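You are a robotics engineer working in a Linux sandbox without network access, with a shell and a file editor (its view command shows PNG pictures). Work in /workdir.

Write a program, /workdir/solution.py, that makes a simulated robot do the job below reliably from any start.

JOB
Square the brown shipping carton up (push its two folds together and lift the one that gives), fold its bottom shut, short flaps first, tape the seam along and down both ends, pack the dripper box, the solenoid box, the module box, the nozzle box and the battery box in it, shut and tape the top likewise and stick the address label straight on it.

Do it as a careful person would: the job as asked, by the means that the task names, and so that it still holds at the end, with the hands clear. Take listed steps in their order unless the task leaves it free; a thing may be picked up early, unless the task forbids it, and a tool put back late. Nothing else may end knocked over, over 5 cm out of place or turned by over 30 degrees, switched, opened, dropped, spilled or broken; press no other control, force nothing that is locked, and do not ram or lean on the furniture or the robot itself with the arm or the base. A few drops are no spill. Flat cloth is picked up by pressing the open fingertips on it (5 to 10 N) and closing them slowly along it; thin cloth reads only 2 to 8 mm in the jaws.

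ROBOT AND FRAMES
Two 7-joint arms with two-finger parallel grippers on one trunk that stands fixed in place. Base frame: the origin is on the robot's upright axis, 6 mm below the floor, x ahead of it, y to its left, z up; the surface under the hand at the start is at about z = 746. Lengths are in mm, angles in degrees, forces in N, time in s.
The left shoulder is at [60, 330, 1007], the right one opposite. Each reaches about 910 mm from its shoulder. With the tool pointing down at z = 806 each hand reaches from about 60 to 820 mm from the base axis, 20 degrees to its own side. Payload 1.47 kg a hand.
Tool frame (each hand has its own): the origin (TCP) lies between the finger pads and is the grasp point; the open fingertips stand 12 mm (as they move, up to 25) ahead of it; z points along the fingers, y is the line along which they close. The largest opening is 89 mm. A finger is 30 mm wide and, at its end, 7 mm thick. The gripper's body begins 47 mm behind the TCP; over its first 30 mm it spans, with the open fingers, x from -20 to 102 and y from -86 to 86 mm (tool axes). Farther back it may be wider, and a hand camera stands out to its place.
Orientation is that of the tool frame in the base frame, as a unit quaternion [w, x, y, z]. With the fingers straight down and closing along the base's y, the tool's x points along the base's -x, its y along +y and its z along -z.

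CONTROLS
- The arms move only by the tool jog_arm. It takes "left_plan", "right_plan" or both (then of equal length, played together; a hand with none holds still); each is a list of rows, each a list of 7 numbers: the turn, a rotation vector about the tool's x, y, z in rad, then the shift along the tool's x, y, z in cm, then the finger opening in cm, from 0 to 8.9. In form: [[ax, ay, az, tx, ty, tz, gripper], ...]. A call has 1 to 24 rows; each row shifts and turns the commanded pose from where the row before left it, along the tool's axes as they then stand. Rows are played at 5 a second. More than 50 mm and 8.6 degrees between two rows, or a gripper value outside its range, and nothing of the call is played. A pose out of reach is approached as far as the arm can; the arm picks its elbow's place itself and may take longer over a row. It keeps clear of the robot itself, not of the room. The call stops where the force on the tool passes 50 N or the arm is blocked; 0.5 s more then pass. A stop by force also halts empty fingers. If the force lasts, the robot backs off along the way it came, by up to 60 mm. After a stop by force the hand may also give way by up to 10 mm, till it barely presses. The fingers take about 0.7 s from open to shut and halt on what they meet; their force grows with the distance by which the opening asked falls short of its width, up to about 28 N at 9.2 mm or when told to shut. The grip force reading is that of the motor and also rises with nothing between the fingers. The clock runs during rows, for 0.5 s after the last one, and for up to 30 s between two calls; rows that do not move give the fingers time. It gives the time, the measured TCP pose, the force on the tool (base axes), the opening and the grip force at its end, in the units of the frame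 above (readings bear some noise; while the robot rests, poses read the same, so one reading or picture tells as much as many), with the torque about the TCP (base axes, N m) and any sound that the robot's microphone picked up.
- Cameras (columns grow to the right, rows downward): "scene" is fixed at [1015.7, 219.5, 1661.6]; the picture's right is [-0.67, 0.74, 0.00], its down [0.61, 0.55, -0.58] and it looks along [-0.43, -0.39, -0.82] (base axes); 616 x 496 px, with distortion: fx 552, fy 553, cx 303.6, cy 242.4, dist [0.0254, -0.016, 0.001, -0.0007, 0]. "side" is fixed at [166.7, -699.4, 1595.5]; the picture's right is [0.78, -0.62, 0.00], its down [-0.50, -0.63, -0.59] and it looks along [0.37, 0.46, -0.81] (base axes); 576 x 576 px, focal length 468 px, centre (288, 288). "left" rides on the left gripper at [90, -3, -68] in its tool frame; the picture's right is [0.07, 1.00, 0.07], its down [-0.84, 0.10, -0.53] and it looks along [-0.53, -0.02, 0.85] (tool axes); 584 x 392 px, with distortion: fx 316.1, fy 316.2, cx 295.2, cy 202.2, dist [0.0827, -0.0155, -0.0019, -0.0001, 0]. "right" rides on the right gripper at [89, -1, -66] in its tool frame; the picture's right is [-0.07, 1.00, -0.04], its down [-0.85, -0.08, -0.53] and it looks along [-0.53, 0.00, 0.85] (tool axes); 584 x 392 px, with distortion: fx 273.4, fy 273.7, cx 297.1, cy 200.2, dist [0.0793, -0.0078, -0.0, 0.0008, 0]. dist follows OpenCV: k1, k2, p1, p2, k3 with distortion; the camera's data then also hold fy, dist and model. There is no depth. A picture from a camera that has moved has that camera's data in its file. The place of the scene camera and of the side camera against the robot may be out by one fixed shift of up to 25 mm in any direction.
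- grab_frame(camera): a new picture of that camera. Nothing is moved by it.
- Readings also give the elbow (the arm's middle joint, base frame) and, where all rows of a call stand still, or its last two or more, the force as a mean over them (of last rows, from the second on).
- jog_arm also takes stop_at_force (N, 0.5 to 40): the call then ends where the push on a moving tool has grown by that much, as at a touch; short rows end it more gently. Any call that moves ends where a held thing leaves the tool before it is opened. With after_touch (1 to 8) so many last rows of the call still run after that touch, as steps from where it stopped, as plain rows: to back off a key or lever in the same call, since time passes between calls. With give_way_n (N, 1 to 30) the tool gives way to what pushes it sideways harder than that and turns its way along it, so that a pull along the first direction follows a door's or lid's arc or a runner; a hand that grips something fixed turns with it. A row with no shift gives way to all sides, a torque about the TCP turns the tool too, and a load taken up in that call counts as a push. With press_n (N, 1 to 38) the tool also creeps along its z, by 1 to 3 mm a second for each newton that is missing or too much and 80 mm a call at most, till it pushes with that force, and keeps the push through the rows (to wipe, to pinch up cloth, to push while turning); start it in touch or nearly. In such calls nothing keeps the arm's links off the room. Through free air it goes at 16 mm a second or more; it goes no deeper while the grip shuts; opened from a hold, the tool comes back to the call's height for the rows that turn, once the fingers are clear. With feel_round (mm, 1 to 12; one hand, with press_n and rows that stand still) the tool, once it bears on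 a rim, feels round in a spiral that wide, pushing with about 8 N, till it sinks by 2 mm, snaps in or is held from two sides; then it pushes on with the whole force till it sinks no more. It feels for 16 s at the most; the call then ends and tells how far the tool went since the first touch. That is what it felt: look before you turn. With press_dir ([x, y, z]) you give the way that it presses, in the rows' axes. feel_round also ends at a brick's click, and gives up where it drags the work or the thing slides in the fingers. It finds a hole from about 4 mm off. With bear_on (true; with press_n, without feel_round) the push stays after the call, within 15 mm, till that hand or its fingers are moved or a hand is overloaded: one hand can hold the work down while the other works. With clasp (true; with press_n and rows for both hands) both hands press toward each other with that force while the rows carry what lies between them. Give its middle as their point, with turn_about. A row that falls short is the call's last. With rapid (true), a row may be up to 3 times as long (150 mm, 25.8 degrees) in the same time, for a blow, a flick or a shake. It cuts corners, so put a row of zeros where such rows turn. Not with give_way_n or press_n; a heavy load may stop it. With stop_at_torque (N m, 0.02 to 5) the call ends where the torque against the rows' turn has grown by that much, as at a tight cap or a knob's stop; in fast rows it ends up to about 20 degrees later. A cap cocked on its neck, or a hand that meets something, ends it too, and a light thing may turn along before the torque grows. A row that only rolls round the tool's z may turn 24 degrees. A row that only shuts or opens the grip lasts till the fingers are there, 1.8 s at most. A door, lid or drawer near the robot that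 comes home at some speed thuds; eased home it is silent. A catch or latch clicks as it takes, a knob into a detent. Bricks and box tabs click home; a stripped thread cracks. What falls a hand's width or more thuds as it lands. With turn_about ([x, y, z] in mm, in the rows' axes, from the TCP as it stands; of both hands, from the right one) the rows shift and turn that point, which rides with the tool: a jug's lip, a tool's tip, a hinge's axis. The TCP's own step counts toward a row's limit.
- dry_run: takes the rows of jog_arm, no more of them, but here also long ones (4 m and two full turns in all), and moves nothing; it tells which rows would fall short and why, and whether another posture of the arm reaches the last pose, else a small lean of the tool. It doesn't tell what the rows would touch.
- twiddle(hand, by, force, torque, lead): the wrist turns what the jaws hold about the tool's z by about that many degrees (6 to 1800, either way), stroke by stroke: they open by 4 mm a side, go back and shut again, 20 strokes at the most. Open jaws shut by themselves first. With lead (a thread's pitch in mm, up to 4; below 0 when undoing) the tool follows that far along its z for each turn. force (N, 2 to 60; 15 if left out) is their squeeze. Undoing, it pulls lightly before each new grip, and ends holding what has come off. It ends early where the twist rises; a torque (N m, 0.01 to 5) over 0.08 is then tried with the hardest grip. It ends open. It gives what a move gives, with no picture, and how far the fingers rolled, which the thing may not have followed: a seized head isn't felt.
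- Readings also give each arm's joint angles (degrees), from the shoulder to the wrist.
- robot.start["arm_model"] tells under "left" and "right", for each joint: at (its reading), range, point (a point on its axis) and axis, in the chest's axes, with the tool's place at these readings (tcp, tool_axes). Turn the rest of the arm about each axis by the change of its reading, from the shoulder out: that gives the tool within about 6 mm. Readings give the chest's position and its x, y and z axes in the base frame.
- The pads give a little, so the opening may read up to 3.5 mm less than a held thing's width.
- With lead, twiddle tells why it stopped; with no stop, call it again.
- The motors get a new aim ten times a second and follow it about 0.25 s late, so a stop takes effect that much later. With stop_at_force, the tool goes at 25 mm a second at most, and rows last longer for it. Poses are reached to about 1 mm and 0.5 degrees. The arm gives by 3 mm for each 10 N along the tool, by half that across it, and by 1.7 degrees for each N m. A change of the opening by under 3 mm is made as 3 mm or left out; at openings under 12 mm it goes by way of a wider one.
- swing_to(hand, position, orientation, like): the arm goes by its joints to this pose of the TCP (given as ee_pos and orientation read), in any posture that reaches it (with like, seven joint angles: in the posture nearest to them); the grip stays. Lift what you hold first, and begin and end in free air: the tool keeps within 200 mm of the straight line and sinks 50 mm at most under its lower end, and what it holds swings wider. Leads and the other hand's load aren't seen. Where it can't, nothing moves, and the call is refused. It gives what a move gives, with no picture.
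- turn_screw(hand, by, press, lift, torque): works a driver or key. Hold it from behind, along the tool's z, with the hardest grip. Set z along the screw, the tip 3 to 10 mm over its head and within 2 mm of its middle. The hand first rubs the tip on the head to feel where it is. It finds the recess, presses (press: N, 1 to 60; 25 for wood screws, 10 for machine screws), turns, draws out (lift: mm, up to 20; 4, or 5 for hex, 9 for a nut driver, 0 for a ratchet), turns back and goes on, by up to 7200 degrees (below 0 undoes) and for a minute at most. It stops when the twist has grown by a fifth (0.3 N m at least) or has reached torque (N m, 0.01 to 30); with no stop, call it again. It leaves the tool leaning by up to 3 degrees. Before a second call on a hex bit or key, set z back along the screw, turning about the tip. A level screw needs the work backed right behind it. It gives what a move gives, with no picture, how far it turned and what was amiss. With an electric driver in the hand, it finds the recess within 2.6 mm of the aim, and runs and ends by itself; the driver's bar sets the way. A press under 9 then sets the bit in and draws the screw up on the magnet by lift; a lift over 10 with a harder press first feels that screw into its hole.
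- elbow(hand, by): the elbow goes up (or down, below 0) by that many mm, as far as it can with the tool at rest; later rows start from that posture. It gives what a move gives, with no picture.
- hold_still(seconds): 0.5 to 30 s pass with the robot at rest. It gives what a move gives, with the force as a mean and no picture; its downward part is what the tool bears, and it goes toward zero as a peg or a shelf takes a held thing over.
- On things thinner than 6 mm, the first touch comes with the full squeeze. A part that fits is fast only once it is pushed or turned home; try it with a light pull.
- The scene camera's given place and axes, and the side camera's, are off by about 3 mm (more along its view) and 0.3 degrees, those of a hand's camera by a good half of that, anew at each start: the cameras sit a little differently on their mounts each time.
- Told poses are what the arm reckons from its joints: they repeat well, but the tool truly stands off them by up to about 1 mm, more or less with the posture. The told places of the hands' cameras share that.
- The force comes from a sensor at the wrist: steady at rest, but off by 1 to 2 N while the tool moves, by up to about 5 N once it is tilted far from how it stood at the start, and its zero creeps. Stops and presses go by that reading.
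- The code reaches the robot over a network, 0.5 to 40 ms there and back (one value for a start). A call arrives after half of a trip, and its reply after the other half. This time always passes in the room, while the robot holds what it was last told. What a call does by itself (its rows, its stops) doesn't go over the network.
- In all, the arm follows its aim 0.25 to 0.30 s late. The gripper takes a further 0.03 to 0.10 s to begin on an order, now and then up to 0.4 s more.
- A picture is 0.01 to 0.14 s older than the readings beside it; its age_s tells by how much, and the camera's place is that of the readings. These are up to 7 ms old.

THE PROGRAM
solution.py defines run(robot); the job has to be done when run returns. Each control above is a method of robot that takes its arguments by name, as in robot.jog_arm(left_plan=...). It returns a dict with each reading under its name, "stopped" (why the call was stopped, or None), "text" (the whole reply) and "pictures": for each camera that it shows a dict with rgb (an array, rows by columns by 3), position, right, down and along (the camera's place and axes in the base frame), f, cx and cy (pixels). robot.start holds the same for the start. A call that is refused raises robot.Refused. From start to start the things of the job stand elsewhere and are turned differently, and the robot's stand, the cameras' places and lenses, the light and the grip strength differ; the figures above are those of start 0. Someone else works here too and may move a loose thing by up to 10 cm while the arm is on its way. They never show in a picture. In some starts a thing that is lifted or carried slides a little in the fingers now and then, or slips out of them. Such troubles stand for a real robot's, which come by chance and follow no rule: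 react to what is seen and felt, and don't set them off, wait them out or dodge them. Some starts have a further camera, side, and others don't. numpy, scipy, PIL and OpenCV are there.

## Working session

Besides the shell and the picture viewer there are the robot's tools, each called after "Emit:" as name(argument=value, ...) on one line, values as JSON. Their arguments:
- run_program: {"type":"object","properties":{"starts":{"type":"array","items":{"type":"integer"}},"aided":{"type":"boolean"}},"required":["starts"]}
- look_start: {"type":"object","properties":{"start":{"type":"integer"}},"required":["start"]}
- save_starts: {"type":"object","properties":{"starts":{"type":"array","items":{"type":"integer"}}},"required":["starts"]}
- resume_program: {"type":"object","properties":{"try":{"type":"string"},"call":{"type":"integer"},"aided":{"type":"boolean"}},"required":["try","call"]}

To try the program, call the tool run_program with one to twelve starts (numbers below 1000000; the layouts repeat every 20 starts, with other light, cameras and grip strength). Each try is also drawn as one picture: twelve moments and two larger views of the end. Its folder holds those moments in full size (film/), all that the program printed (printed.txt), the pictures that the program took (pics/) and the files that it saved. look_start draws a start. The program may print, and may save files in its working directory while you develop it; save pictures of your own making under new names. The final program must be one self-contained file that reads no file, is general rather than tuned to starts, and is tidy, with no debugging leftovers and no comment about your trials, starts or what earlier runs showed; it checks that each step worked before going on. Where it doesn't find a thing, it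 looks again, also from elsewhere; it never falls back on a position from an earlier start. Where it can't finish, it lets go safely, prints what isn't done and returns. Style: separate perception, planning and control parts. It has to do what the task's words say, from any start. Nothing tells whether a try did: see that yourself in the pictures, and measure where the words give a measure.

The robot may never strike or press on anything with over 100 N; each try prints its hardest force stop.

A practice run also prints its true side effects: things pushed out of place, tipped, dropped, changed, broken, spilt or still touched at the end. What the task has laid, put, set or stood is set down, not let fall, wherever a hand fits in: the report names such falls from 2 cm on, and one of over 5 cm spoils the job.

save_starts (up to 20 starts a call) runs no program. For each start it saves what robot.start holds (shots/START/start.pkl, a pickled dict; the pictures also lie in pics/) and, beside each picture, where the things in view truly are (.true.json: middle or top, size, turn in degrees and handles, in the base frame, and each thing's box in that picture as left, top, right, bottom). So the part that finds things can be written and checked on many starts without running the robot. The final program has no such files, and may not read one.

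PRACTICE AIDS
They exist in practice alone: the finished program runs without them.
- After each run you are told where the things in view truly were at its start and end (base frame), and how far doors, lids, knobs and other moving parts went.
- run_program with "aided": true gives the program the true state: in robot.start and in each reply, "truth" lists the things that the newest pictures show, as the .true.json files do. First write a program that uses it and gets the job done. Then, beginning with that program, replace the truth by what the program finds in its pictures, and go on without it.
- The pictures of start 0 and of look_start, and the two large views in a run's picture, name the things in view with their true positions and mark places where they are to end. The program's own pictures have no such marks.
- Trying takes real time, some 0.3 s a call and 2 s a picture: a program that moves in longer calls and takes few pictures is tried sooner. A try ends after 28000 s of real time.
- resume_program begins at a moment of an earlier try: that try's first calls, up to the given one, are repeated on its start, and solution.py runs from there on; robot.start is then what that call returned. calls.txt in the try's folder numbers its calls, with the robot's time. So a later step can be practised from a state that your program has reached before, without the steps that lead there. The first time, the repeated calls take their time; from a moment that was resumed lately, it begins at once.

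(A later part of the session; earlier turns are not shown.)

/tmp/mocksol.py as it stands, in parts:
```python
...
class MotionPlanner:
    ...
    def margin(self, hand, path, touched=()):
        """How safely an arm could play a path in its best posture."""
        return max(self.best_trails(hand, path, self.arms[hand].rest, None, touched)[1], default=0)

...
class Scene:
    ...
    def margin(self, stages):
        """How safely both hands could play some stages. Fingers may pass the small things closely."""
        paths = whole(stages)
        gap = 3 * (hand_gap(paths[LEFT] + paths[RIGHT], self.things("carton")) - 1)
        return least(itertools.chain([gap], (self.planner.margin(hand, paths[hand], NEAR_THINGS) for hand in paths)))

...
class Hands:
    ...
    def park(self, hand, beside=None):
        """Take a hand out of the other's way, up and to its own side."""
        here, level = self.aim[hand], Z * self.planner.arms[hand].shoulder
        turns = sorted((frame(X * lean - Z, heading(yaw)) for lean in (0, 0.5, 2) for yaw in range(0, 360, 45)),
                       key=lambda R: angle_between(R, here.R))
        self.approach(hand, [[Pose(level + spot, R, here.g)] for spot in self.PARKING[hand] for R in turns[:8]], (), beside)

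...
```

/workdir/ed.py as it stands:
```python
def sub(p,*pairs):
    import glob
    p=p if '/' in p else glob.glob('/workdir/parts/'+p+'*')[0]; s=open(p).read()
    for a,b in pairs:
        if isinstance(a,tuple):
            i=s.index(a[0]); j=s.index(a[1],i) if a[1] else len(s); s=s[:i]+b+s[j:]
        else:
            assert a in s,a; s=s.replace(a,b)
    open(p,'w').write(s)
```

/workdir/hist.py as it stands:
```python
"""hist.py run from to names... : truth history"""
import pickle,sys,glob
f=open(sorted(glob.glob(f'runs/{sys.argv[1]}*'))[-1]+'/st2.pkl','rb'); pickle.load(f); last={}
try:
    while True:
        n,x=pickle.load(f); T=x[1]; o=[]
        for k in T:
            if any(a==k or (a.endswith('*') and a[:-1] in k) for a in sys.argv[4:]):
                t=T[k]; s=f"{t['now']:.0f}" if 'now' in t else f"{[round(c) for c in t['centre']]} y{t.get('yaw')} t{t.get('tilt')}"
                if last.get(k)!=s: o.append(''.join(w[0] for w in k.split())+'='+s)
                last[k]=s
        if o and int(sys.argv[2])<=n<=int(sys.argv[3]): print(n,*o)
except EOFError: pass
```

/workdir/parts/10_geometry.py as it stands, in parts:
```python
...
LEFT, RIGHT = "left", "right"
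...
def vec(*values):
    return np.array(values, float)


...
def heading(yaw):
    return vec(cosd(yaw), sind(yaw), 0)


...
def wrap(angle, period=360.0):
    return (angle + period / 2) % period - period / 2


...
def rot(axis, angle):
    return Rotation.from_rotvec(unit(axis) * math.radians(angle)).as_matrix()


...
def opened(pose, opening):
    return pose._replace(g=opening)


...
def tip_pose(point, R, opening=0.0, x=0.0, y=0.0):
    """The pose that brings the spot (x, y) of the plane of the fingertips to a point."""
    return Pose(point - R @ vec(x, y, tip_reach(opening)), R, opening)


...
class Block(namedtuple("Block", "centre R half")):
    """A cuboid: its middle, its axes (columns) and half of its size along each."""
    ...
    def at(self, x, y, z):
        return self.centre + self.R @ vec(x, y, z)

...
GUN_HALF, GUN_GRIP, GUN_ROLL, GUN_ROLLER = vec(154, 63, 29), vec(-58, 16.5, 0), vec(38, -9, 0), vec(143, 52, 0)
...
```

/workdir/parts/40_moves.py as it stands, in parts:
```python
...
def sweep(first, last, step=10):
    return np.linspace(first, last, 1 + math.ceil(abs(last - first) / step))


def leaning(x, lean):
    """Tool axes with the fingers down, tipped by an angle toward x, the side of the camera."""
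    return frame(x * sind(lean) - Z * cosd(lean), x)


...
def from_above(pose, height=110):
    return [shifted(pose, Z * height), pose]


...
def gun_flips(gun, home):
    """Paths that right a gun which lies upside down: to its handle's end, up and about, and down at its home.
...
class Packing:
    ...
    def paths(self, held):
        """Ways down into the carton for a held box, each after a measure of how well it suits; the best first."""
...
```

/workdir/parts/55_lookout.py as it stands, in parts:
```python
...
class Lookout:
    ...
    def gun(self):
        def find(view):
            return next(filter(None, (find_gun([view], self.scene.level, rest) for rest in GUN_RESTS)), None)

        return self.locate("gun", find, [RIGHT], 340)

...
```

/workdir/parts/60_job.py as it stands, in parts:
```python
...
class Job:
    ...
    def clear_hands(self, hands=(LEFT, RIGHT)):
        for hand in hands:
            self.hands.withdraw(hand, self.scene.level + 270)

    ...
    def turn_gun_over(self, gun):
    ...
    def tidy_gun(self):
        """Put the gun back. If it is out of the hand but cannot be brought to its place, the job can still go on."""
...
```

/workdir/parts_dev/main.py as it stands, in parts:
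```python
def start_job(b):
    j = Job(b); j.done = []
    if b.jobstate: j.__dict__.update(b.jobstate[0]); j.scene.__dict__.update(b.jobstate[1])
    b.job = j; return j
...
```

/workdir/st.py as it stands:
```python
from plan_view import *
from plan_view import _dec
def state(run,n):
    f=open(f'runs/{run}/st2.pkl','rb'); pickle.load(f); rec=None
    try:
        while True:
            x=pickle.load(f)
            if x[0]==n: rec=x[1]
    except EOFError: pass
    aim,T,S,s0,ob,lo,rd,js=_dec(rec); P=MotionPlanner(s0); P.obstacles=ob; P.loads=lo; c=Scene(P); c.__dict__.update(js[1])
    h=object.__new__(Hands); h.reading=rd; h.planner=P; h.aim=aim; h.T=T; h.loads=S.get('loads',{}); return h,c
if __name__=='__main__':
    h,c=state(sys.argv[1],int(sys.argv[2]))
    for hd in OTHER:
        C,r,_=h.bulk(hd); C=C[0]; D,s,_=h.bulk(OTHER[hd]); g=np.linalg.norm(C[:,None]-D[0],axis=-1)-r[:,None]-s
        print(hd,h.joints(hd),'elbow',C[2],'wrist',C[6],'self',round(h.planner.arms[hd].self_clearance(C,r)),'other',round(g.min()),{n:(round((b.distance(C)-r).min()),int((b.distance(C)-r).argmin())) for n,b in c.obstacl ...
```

```bash
cd /workdir && python3 - <<'E'
from ed import sub
sub('40',(('    first, last = leaning(-gun.R','def gun_as_held'),'''    first, shortest = leaning(-gun.R[:, 0], -20), wrap(home.yaw - gun.yaw - 180)
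    reach = from_above(opened(tip_pose(start, first), 50))
    for lean, ahead, turn in itertools.product((44, 28, 18), (80, 0), (shortest, shortest - math.copysign(360, shortest))):
        top = start + gun.R[:, 0] * ahead + Z * 275
        about = [tip_pose(top, leaning(-heading(gun.yaw + angle), 0)) for angle in sweep(0, turn, 60)]
        land = [tip_pose(end + home.R[:, 0] * on + Z * up, leaning(home.R[:, 0], lean + more))
                for on, up, more in ((110, 265, 44 - lean), (70, 230, 0), (30, 205, 0), (0, 160, 0), (0, -12, 0))]
        yield reach, [tip_pose(start + Z * 120, first), tip_pose(top, first), *about, land[0]], land[1:]


'''))
E
python3 -c "
from st import *
rng=np.random.default_rng(0)
for d in ('057_start55','061_start41','062_start44','066_start70','066_start73'):
    h,c=state(d,125 if d[-2:]!='73' else 100); home=c.obstacles.get('gun') or h.loads[RIGHT].source; P=h.planner; P.loads[RIGHT]=None; o=[]
    for k in range(2):
        g=Block(home.centre+vec(*rng.normal(0,45,2),0),rot(Z,home.yaw+rng.normal(0,25)),GUN_HALF); c.obstacles['gun']=g
        o.append([round(P.margin(RIGHT,sum(f,[]),('gun','bench'))) for f in gun_flips(g,home)])
    print(d,o)
"; ./b "" 066_start73 428 066_start71 349
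```

```text
057_start55 [[0, 0, 0, 0, 0, 14, 0, 13, 0, 19, 0, 18], [0, 0, 0, 0, 0, 13, 0, 13, 0, 20, 0, 19]]
061_start41 [[0, 0, 0, 0, 17, 0, 17, 0, 17, 0, 17, 0], [0, 0, 0, 0, 0, 9, 5, 5, 16, 15, 16, 15]]
062_start44 [[0, 0, 0, 0, 0, 0, 0, 0, 0, 0, 0, 0], [0, 0, 0, 0, 0, 0, 0, 0, 2, 5, 2, 5]]
066_start70 [[0, 0, 0, 0, 0, 0, 0, 0, 0, 0, 0, 0], [0, 0, 0, 0, 0, 0, 0, 0, 0, 0, 0, 0]]
066_start73 [[0, 0, 0, 0, 0, 0, 0, 0, 0, 0, 0, 0], [0, 0, 0, 0, 0, 29, 0, 21, 14, 33, 14, 27]]
```

Emit:
resume_program(try="066_start73", call=428, aided=true)

```text
start 73: the program ran to its end; ended at 959 s after 178 calls; force stops 0; side effects: none; picture: runs/067_start73/film.png
truly, at the start (base frame, mm): brown shipping carton middle [507.0, -64.0, 751.0], turned -61.0 degrees; dripper box middle [458.0, 293.0, 767.0], turned 1.0 degrees; brown shipping carton inside top [473.0, -83.0, 842.0], turned -61.0 degrees; solenoid box middle [679.0, 89.0, 769.0], turned 4.0 degrees; module box middle [528.0, 153.0, 765.0], turned -96.0 degrees; nozzle box middle [331.0, 362.0, 763.0], turned -140.0 degrees; battery box middle [431.0, 171.0, 759.0], turned 163.0 degrees; address label middle [639.0, 326.0, 824.0], turned -93.0 degrees; brown shipping carton left bottom flap middle [421.0, -89.0, 758.0], turned to 0.0 degrees (shut 90.0, open 0.0); brown shipping carton front bottom flap middle [428.0, -109.0, 751.0], turned to 0.0 degrees (shut 90.0, open 0.0); brown shipping carton back bottom flap middle [515.0, -266.0, 761.0], turned to 0.0 degrees (shut 90.0, open 0.0); label feeder middle [665.0, 325.0, 786.0], turned -93.0 degrees; brown shipping carton left wall middle [498.0, -47.0, 758.0], turned to 2.0 degrees (shut 90.0, open 0.0); brown shipping carton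 right bottom flap middle [528.0, -282.0, 754.0], turned to -0.0 degrees (shut 90.0, open 0.0); brown shipping carton back wall middle [595.0, -221.0, 761.0], turned to 178.0 degrees (shut 90.0, open 0.0); brown shipping carton right wall middle [605.0, -239.0, 754.0], turned to 2.0 degrees (shut 90.0, open 0.0)
truly, at the end (base frame, mm): brown shipping carton middle [573.0, -131.0, 796.0], turned -85.0 degrees; dripper box middle [532.0, -68.0, 775.0], turned -85.0 degrees; brown shipping carton inside top [482.0, -138.0, 757.0], turned -85.0 degrees; solenoid box middle [457.0, -77.0, 777.0], turned -85.0 degrees; module box middle [540.0, -192.0, 772.0], turned -84.0 degrees; nozzle box middle [463.0, -153.0, 769.0], turned -86.0 degrees; battery box middle [463.0, -146.0, 793.0], turned 94.0 degrees; address label middle [639.0, 326.0, 824.0], turned -93.0 degrees; brown shipping carton left top flap middle [476.0, -72.0, 838.0], turned to 90.0 degrees (shut 90.0, open 0.0); brown shipping carton back top flap middle [436.0, -141.0, 842.0], turned to 90.3 degrees (shut 90.0, open 0.0); brown shipping carton front top flap middle [528.0, -134.0, 842.0], turned to 90.2 degrees (shut 90.0, open 0.0); brown shipping carton left wall middle [473.0, -26.0, 796.0], turned to 90.2 degrees (shut 90.0, open 0.0); brown shipping carton right top flap middle [487.0, -204.0, 838.0], turned to 90.0 degrees (shut 90.0, open 0.0); brown shipping carton back wall middle [390.0, -145.0, 796.0], turned to 89.8 degrees (shut 90.0, open 0.0); red tape gun middle [739.0, -454.0, 778.0], turned 141.0 degrees; brown shipping carton left bottom flap middle [476.0, -72.0, 754.0], turned to 89.7 degrees (shut 90.0, open 0.0)
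truly, parts that move: brown shipping carton left bottom flap turns from 90 (shut) to 0 (open) degrees: 0 at the start, 0 to 115.9 on the way, 89.7 at the end; brown shipping carton front bottom flap turns from 90 (shut) to 0 (open) degrees: 0 at the start, 0 to 90.3 on the way, 90 at the end; brown shipping carton back bottom flap turns from 90 (shut) to 0 (open) degrees: 0 at the start, -0.8 to 90.3 on the way, 90 at the end; brown shipping carton left wall turns from 90 (shut) to 0 (open) degrees: 2 at the start, 2 to 135 on the way, 90.2 at the end; brown shipping carton right bottom flap turns from 90 (shut) to 0 (open) degrees: -0 at the start, -0.2 to 115.9 on the way, 89.7 at the end; brown shipping carton back wall turns from 90 (shut) to 0 (open) degrees: 178 at the start, 45 to 178 on the way, 89.8 at the end; brown shipping carton right wall turns from 90 (shut) to 0 (open) degrees: 2 at the start, 2 to 135 on the way, 90.2 at the end; brown shipping carton left top flap turns from 90 (shut) to 0 (open) degrees: 0 at the start, 0 to 99.3 on the way, 90 at the end
.  98.  12.  44. -20.] 141.0
trying again: the right arm finds no clear way
#491 NOWAY right take_gun return_gun 3 now [  0.  15. -14.  98.  12.  44. -20.] 141.0
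trying again: the right arm finds no clear way
#497 NOWAY right take_gun return_gun 3 now [ -0.  15. -14.  98.  13.  44. -20.] 141.0
trying again: the right arm finds no clear way
#503 NOWAY right take_gun return_gun 3 now [ -0.  15. -14.  98.  13.  44. -20.] 141.0
trying again: the right arm finds no clear way
#509 NOWAY right take_gun return_gun 3 now [ -0.  15. -14.  98.  12.  45. -20.] 142.0
not done: put the tape gun back (the right arm finds no clear way)
  fit shut [0.63, 0.63] [  2.7 -23.7] [0.9 0.9]
#535 NOWAY right take_gun present_gun 3 now [  8.  15. -23.  98.  16.  44. -22.] 141.0
trying again: the right arm finds no clear way
#538 NOWAY right take_gun present_gun 3 now [  7.  16. -23.  98.  17.  45. -23.] 142.0
trying again: the right arm finds no clear way
#541 NOWAY right take_gun present_gun 3 now [  7.  16. -23.  98.  16.  45. -23.] 142.0
trying again: the right arm finds no clear way
#544 NOWAY right take_gun present_gun 3 now [  8.  16. -23.  98.  16.  45. -22.] 142.0
trying again: the right arm finds no clear way
#550 NOWAY right take_gun return_gun 3 now [  8.  15. -23.  99.  16.  44. -22.] 141.0
trying again: the right arm finds no clear way
#556 NOWAY right take_gun return_gun 3 now [  7.  16. -23.  98.  16.  45. -23.] 142.0
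trying again: the right arm finds no clear way
#562 NOWAY right take_gun return_gun 3 now [  7.  16. -23.  98.  16.  45. -22.] 142.0
trying again: the right arm finds no clear way
#568 NOWAY right take_gun return_gun 3 now [  7.  15. -22.  99.  16.  44. -23.] 141.0
not done: put the tape gun back (the right arm finds no clear way)
  fit shut [0.65, 0.65] [0.2 1.1] [-0.8  0. ]
#595 NOWAY right take_gun present_gun 3 now [ 14.  16. -31.  98.  20.  46. -25.] 142.0
trying again: the right arm finds no clear way
#598 NOWAY right take_gun present_gun 3 now [ 15.  16. -31.  98.  19.  45. -24.] 142.0
trying again: the right arm finds no clear way
#601 NOWAY right take_gun present_gun 3 now [ 14.  17. -31.  98.  20.  45. -25.] 142.0
trying again: the right arm finds no clear way
#604 NOWAY right take_gun present_gun 3 now [ 15.  16. -31.  98.  19.  45. -24.] 142.0
EXC tape:2363 > insist:2051 > lay_tape:2336 > insist:2051 > present_gun:2298 > take_gun:2287 > _approach:2590 > approach:1797 NoWay('the right arm finds no clear way') #604
#606 end, real 326s cpu 14s
```

```bash
cd /workdir && head -c 700 runs/067_start73/printed.txt; python3 hist.py 067_start73 429 470 'red*'; W=120 ./tr 067_73 432 452 | grep -v "_approach"; python3 hist.py 066_start73 95 104 'red*';  python3 hist.py 066_start73 360 366 'red*'
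```

```text
#439 {'stopped': 'stopped in row 16 (right hand): the held thing left the tool; the commanded pose is now the measured one'}
#476 NOWAY right take_gun present_gun 3 now [ -0.  15. -14.  99.  13.  44. -21.] 141.0
trying again: the right arm finds no clear way
#479 NOWAY right take_gun present_gun 3 now [  0.  15. -14.  98.  12.  44. -20.] 141.0
trying again: the right arm finds no clear way
#482 NOWAY right take_gun present_gun 3 now [ -0.  15. -14.  98.  13.  45. -21.] 142.0
trying again: the right arm finds no clear way
#485 NOWAY right take_gun present_gun 3 now [  0.  15. -14.  98.  12.  44. -20.] 141.0
trying again: the right arm finds no clear way
#491 NOWAY right take_gun return_gun 3 429 rtg=[594, -459, 776] y46.0 t176
430 rtg=[595, -459, 776] y46.0 t176
431 rtg=[593, -457, 776] y46.0 t175
432 rtg=[593, -457, 776] y46.0 t174
434 rtg=[592, -458, 776] y46.0 t176
436 rtg=[589, -456, 776] y46.0 t175
437 rtg=[591, -457, 776] y46.0 t176
438 rtg=[607, -441, 951] y47.0 t116
439 rtg=[682, -507, 799] y149.0 t90
440 rtg=[683, -508, 798] y149.0 t90
444 rtg=[690, -510, 798] y148.0 t90
445 rtg=[698, -514, 798] y147.0 t90
467 rtg=[698, -513, 798] y147.0 t90
469 rtg=[717, -485, 801] y135.0 t54
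470 rtg=[739, -454, 778] y141.0 t0
#433 pic right
#436 t756 grip_gun.move | r [ 502.4 -525.3 790.6] F[ 0.1 -0.5 -0.2] w49.5 
#437 t757 grip_gun.grip | r [ 502.2 -525.1 790.5] F[-0.4 0.1 -0.4] w22.0 
#438 t762 turn_gun_over.move | r [ 562.8 -463.4 1067.2] F[ 0.1 -0.2 -4.6] w22.0 
#439 t766 turn_gun_over.move | r [ 570.1 -460.6 1067.1] F[ 0.1 -0.4 -0.5] w0.0 {'stopped': 'stopped in row 16 (right han
#440 t768 turn_gun_over.move | l [ 546.5 -41.5 1019. ] F[-0.4 0.6 -1.1] w0.0 | r [ 685.5 -441.3 1060.3] F[ 0.3 -0.6 -1.4
#441 t775 turn_gun_over.move | r [ 585.9 -395. 945.9] F[ 0.6 -0.3 -0.8] w0.0 
#442 t782 turn_gun_over.move | r [ 587.1 -395. 784.1] F[ 0.3 -0.6 -1.1] w0.0 
#443 t784 turn_gun_over.grip | r [ 587. -395. 784.1] F[ 0.4 -0.4 -1. ] w50.0 
#444 t785 turn_gun_over.shift | r [ 586.1 -394.8 883.8] F[ 0.1 0.1 -1.3] w50.0 
#447 pic right
#449 pic right
#451 pic right
103 rtg=[702, -432, 778] y-25.0 t0
104 rtg=[702, -433, 787] y-25.0 t4
```

```bash
cd /workdir; cat > parts_dev/x1.py <<'E'
def main(b):
    j = start_job(b); j.clear_hands(); b.park(LEFT); g = j.lookout.gun(); j.gun_home = g
    mv = b.move
    def move(paths, step=40., touch=None):
        p = paths.get(RIGHT)
        if isinstance(p, list) and step in (14, 10):
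            for q in p:
                if mv({RIGHT: q}, step, touch): return True
            return False
        return mv(paths, step, touch)
    b.move = move
    j.turn_gun_over(Block(g.at(0, 33, 0), rot(Z, g.yaw), GUN_HALF)); print('flipped', b.n)
    j.tidy_gun()
E
./b x1 066_start69 504
```

```text
(no output)
```

Emit:
resume_program(try="066_start69", call=504, aided=true)

```text
start 69: the program ran to its end; ended at 1079 s after 142 calls; force stops 0; side effects: pk gun on the floor; picture: runs/068_start69/film.png
truly, at the start (base frame, mm): brown shipping carton middle [452.0, -217.0, 739.0], turned -102.0 degrees; dripper box middle [412.0, 201.0, 759.0], turned 101.0 degrees; brown shipping carton inside top [413.0, -209.0, 831.0], turned -102.0 degrees; solenoid box middle [573.0, 178.0, 761.0], turned -36.0 degrees; module box middle [389.0, 84.0, 755.0], turned -73.0 degrees; nozzle box middle [364.0, -49.0, 753.0], turned -88.0 degrees; battery box middle [557.0, 83.0, 749.0], turned 38.0 degrees; address label middle [654.0, 23.0, 813.0], turned -94.0 degrees; brown shipping carton back wall middle [414.0, -393.0, 750.0], turned to 178.0 degrees (shut 90.0, open 0.0); brown shipping carton left wall middle [456.0, -197.0, 746.0], turned to 2.0 degrees (shut 90.0, open 0.0); brown shipping carton back top flap middle [504.0, -412.0, 750.0], turned to 0.0 degrees (shut 90.0, open 0.0); brown shipping carton right wall middle [410.0, -413.0, 742.0], turned to 2.0 degrees (shut 90.0, open 0.0); brown shipping carton left top flap middle [541.0, -216.0, 746.0], turned to 0.0 degrees (shut 90.0, open 0.0); brown shipping carton front top flap middle [541.0, -236.0, 739.0], turned to 0.0 degrees (shut 90.0, open 0.0); brown shipping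 carton back bottom flap middle [325.0, -374.0, 750.0], turned to 0.0 degrees (shut 90.0, open 0.0); brown shipping carton right top flap middle [496.0, -431.0, 742.0], turned to -0.0 degrees (shut 90.0, open 0.0)
truly, at the end (base frame, mm): brown shipping carton middle [529.0, -243.0, 785.0], turned -79.0 degrees; dripper box middle [481.0, -190.0, 766.0], turned -79.0 degrees; brown shipping carton inside top [439.0, -261.0, 745.0], turned -79.0 degrees; solenoid box middle [497.0, -279.0, 768.0], turned 100.0 degrees; module box middle [402.0, -201.0, 763.0], turned 102.0 degrees; nozzle box middle [424.0, -274.0, 760.0], turned 100.0 degrees; battery box middle [423.0, -267.0, 787.0], turned -78.0 degrees; address label middle [481.0, -249.0, 833.0], turned -169.0 degrees; brown shipping carton right top flap middle [452.0, -322.0, 827.0], turned to 89.9 degrees (shut 90.0, open 0.0); brown shipping carton right wall middle [460.0, -367.0, 785.0], turned to 91.9 degrees (shut 90.0, open 0.0)
truly, parts that move: brown shipping carton back wall turns from 90 (shut) to 0 (open) degrees: 178 at the start, 45 to 178 on the way, 88.1 at the end; brown shipping carton left wall turns from 90 (shut) to 0 (open) degrees: 2 at the start, 2 to 135 on the way, 91.9 at the end; brown shipping carton back top flap turns from 90 (shut) to 0 (open) degrees: 0 at the start, -0.1 to 90.3 on the way, 90.2 at the end; brown shipping carton right wall turns from 90 (shut) to 0 (open) degrees: 2 at the start, 2 to 135 on the way, 91.9 at the end; brown shipping carton left top flap turns from 90 (shut) to 0 (open) degrees: 0 at the start, 0 to 98.9 on the way, 89.9 at the end; brown shipping carton front top flap turns from 90 (shut) to 0 (open) degrees: 0 at the start, -1.1 to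 90.3 on the way, 90.2 at the end; brown shipping carton back bottom flap turns from 90 (shut) to 0 (open) degrees: 0 at the start, -0.8 to 90.3 on the way, 90 at the end; brown shipping carton right top flap turns from 90 (shut) to 0 (open) degrees: -0 at the start, -0.1 to 100.1 on the way, 89.9 at the end
flipped 537
#559 {'heard': 'thud, thud'}
trying again: the gun is not to be seen
trying again: the gun is not to be seen
trying again: the gun is not to be seen
not done: put the tape gun back (the gun is not to be seen)
#646 end, real 201s cpu 7s
```

```bash
cd /workdir && wc -l parts/*.py && ls runs 2>/dev/null | tail -8; ls
```

```text
   236 parts/10_geometry.py
   101 parts/20_perception.py
   230 parts/22_things.py
   144 parts/24_carton.py
   233 parts/30_planning.py
   436 parts/40_moves.py
   213 parts/45_scene.py
   245 parts/50_control.py
   176 parts/55_lookout.py
   447 parts/60_job.py
    15 parts/70_run.py
  2476 total
064_start63
065_start63
066_start69
066_start70
066_start71
066_start73
067_start73
068_start69
__pycache__
b
dg.py
ed.py
hist.py
lib.py
m
mk
mkscenes.py
mkscenes2.py
mkscenes3.py
mock.py
mont.py
ortho.py
ov.py
p
parts
parts_dev
pics
plan_view.py
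recs.py
runs
scenes
shots
solution.py
src
st.py
start0
t_arm.py
t_att.py
t_carton.py
t_close.py
t_droop.py
t_gun.py
t_held.py
t_survey.py
t_tape.py
tapes.py
tforce.py
tr
tr.py
v
```

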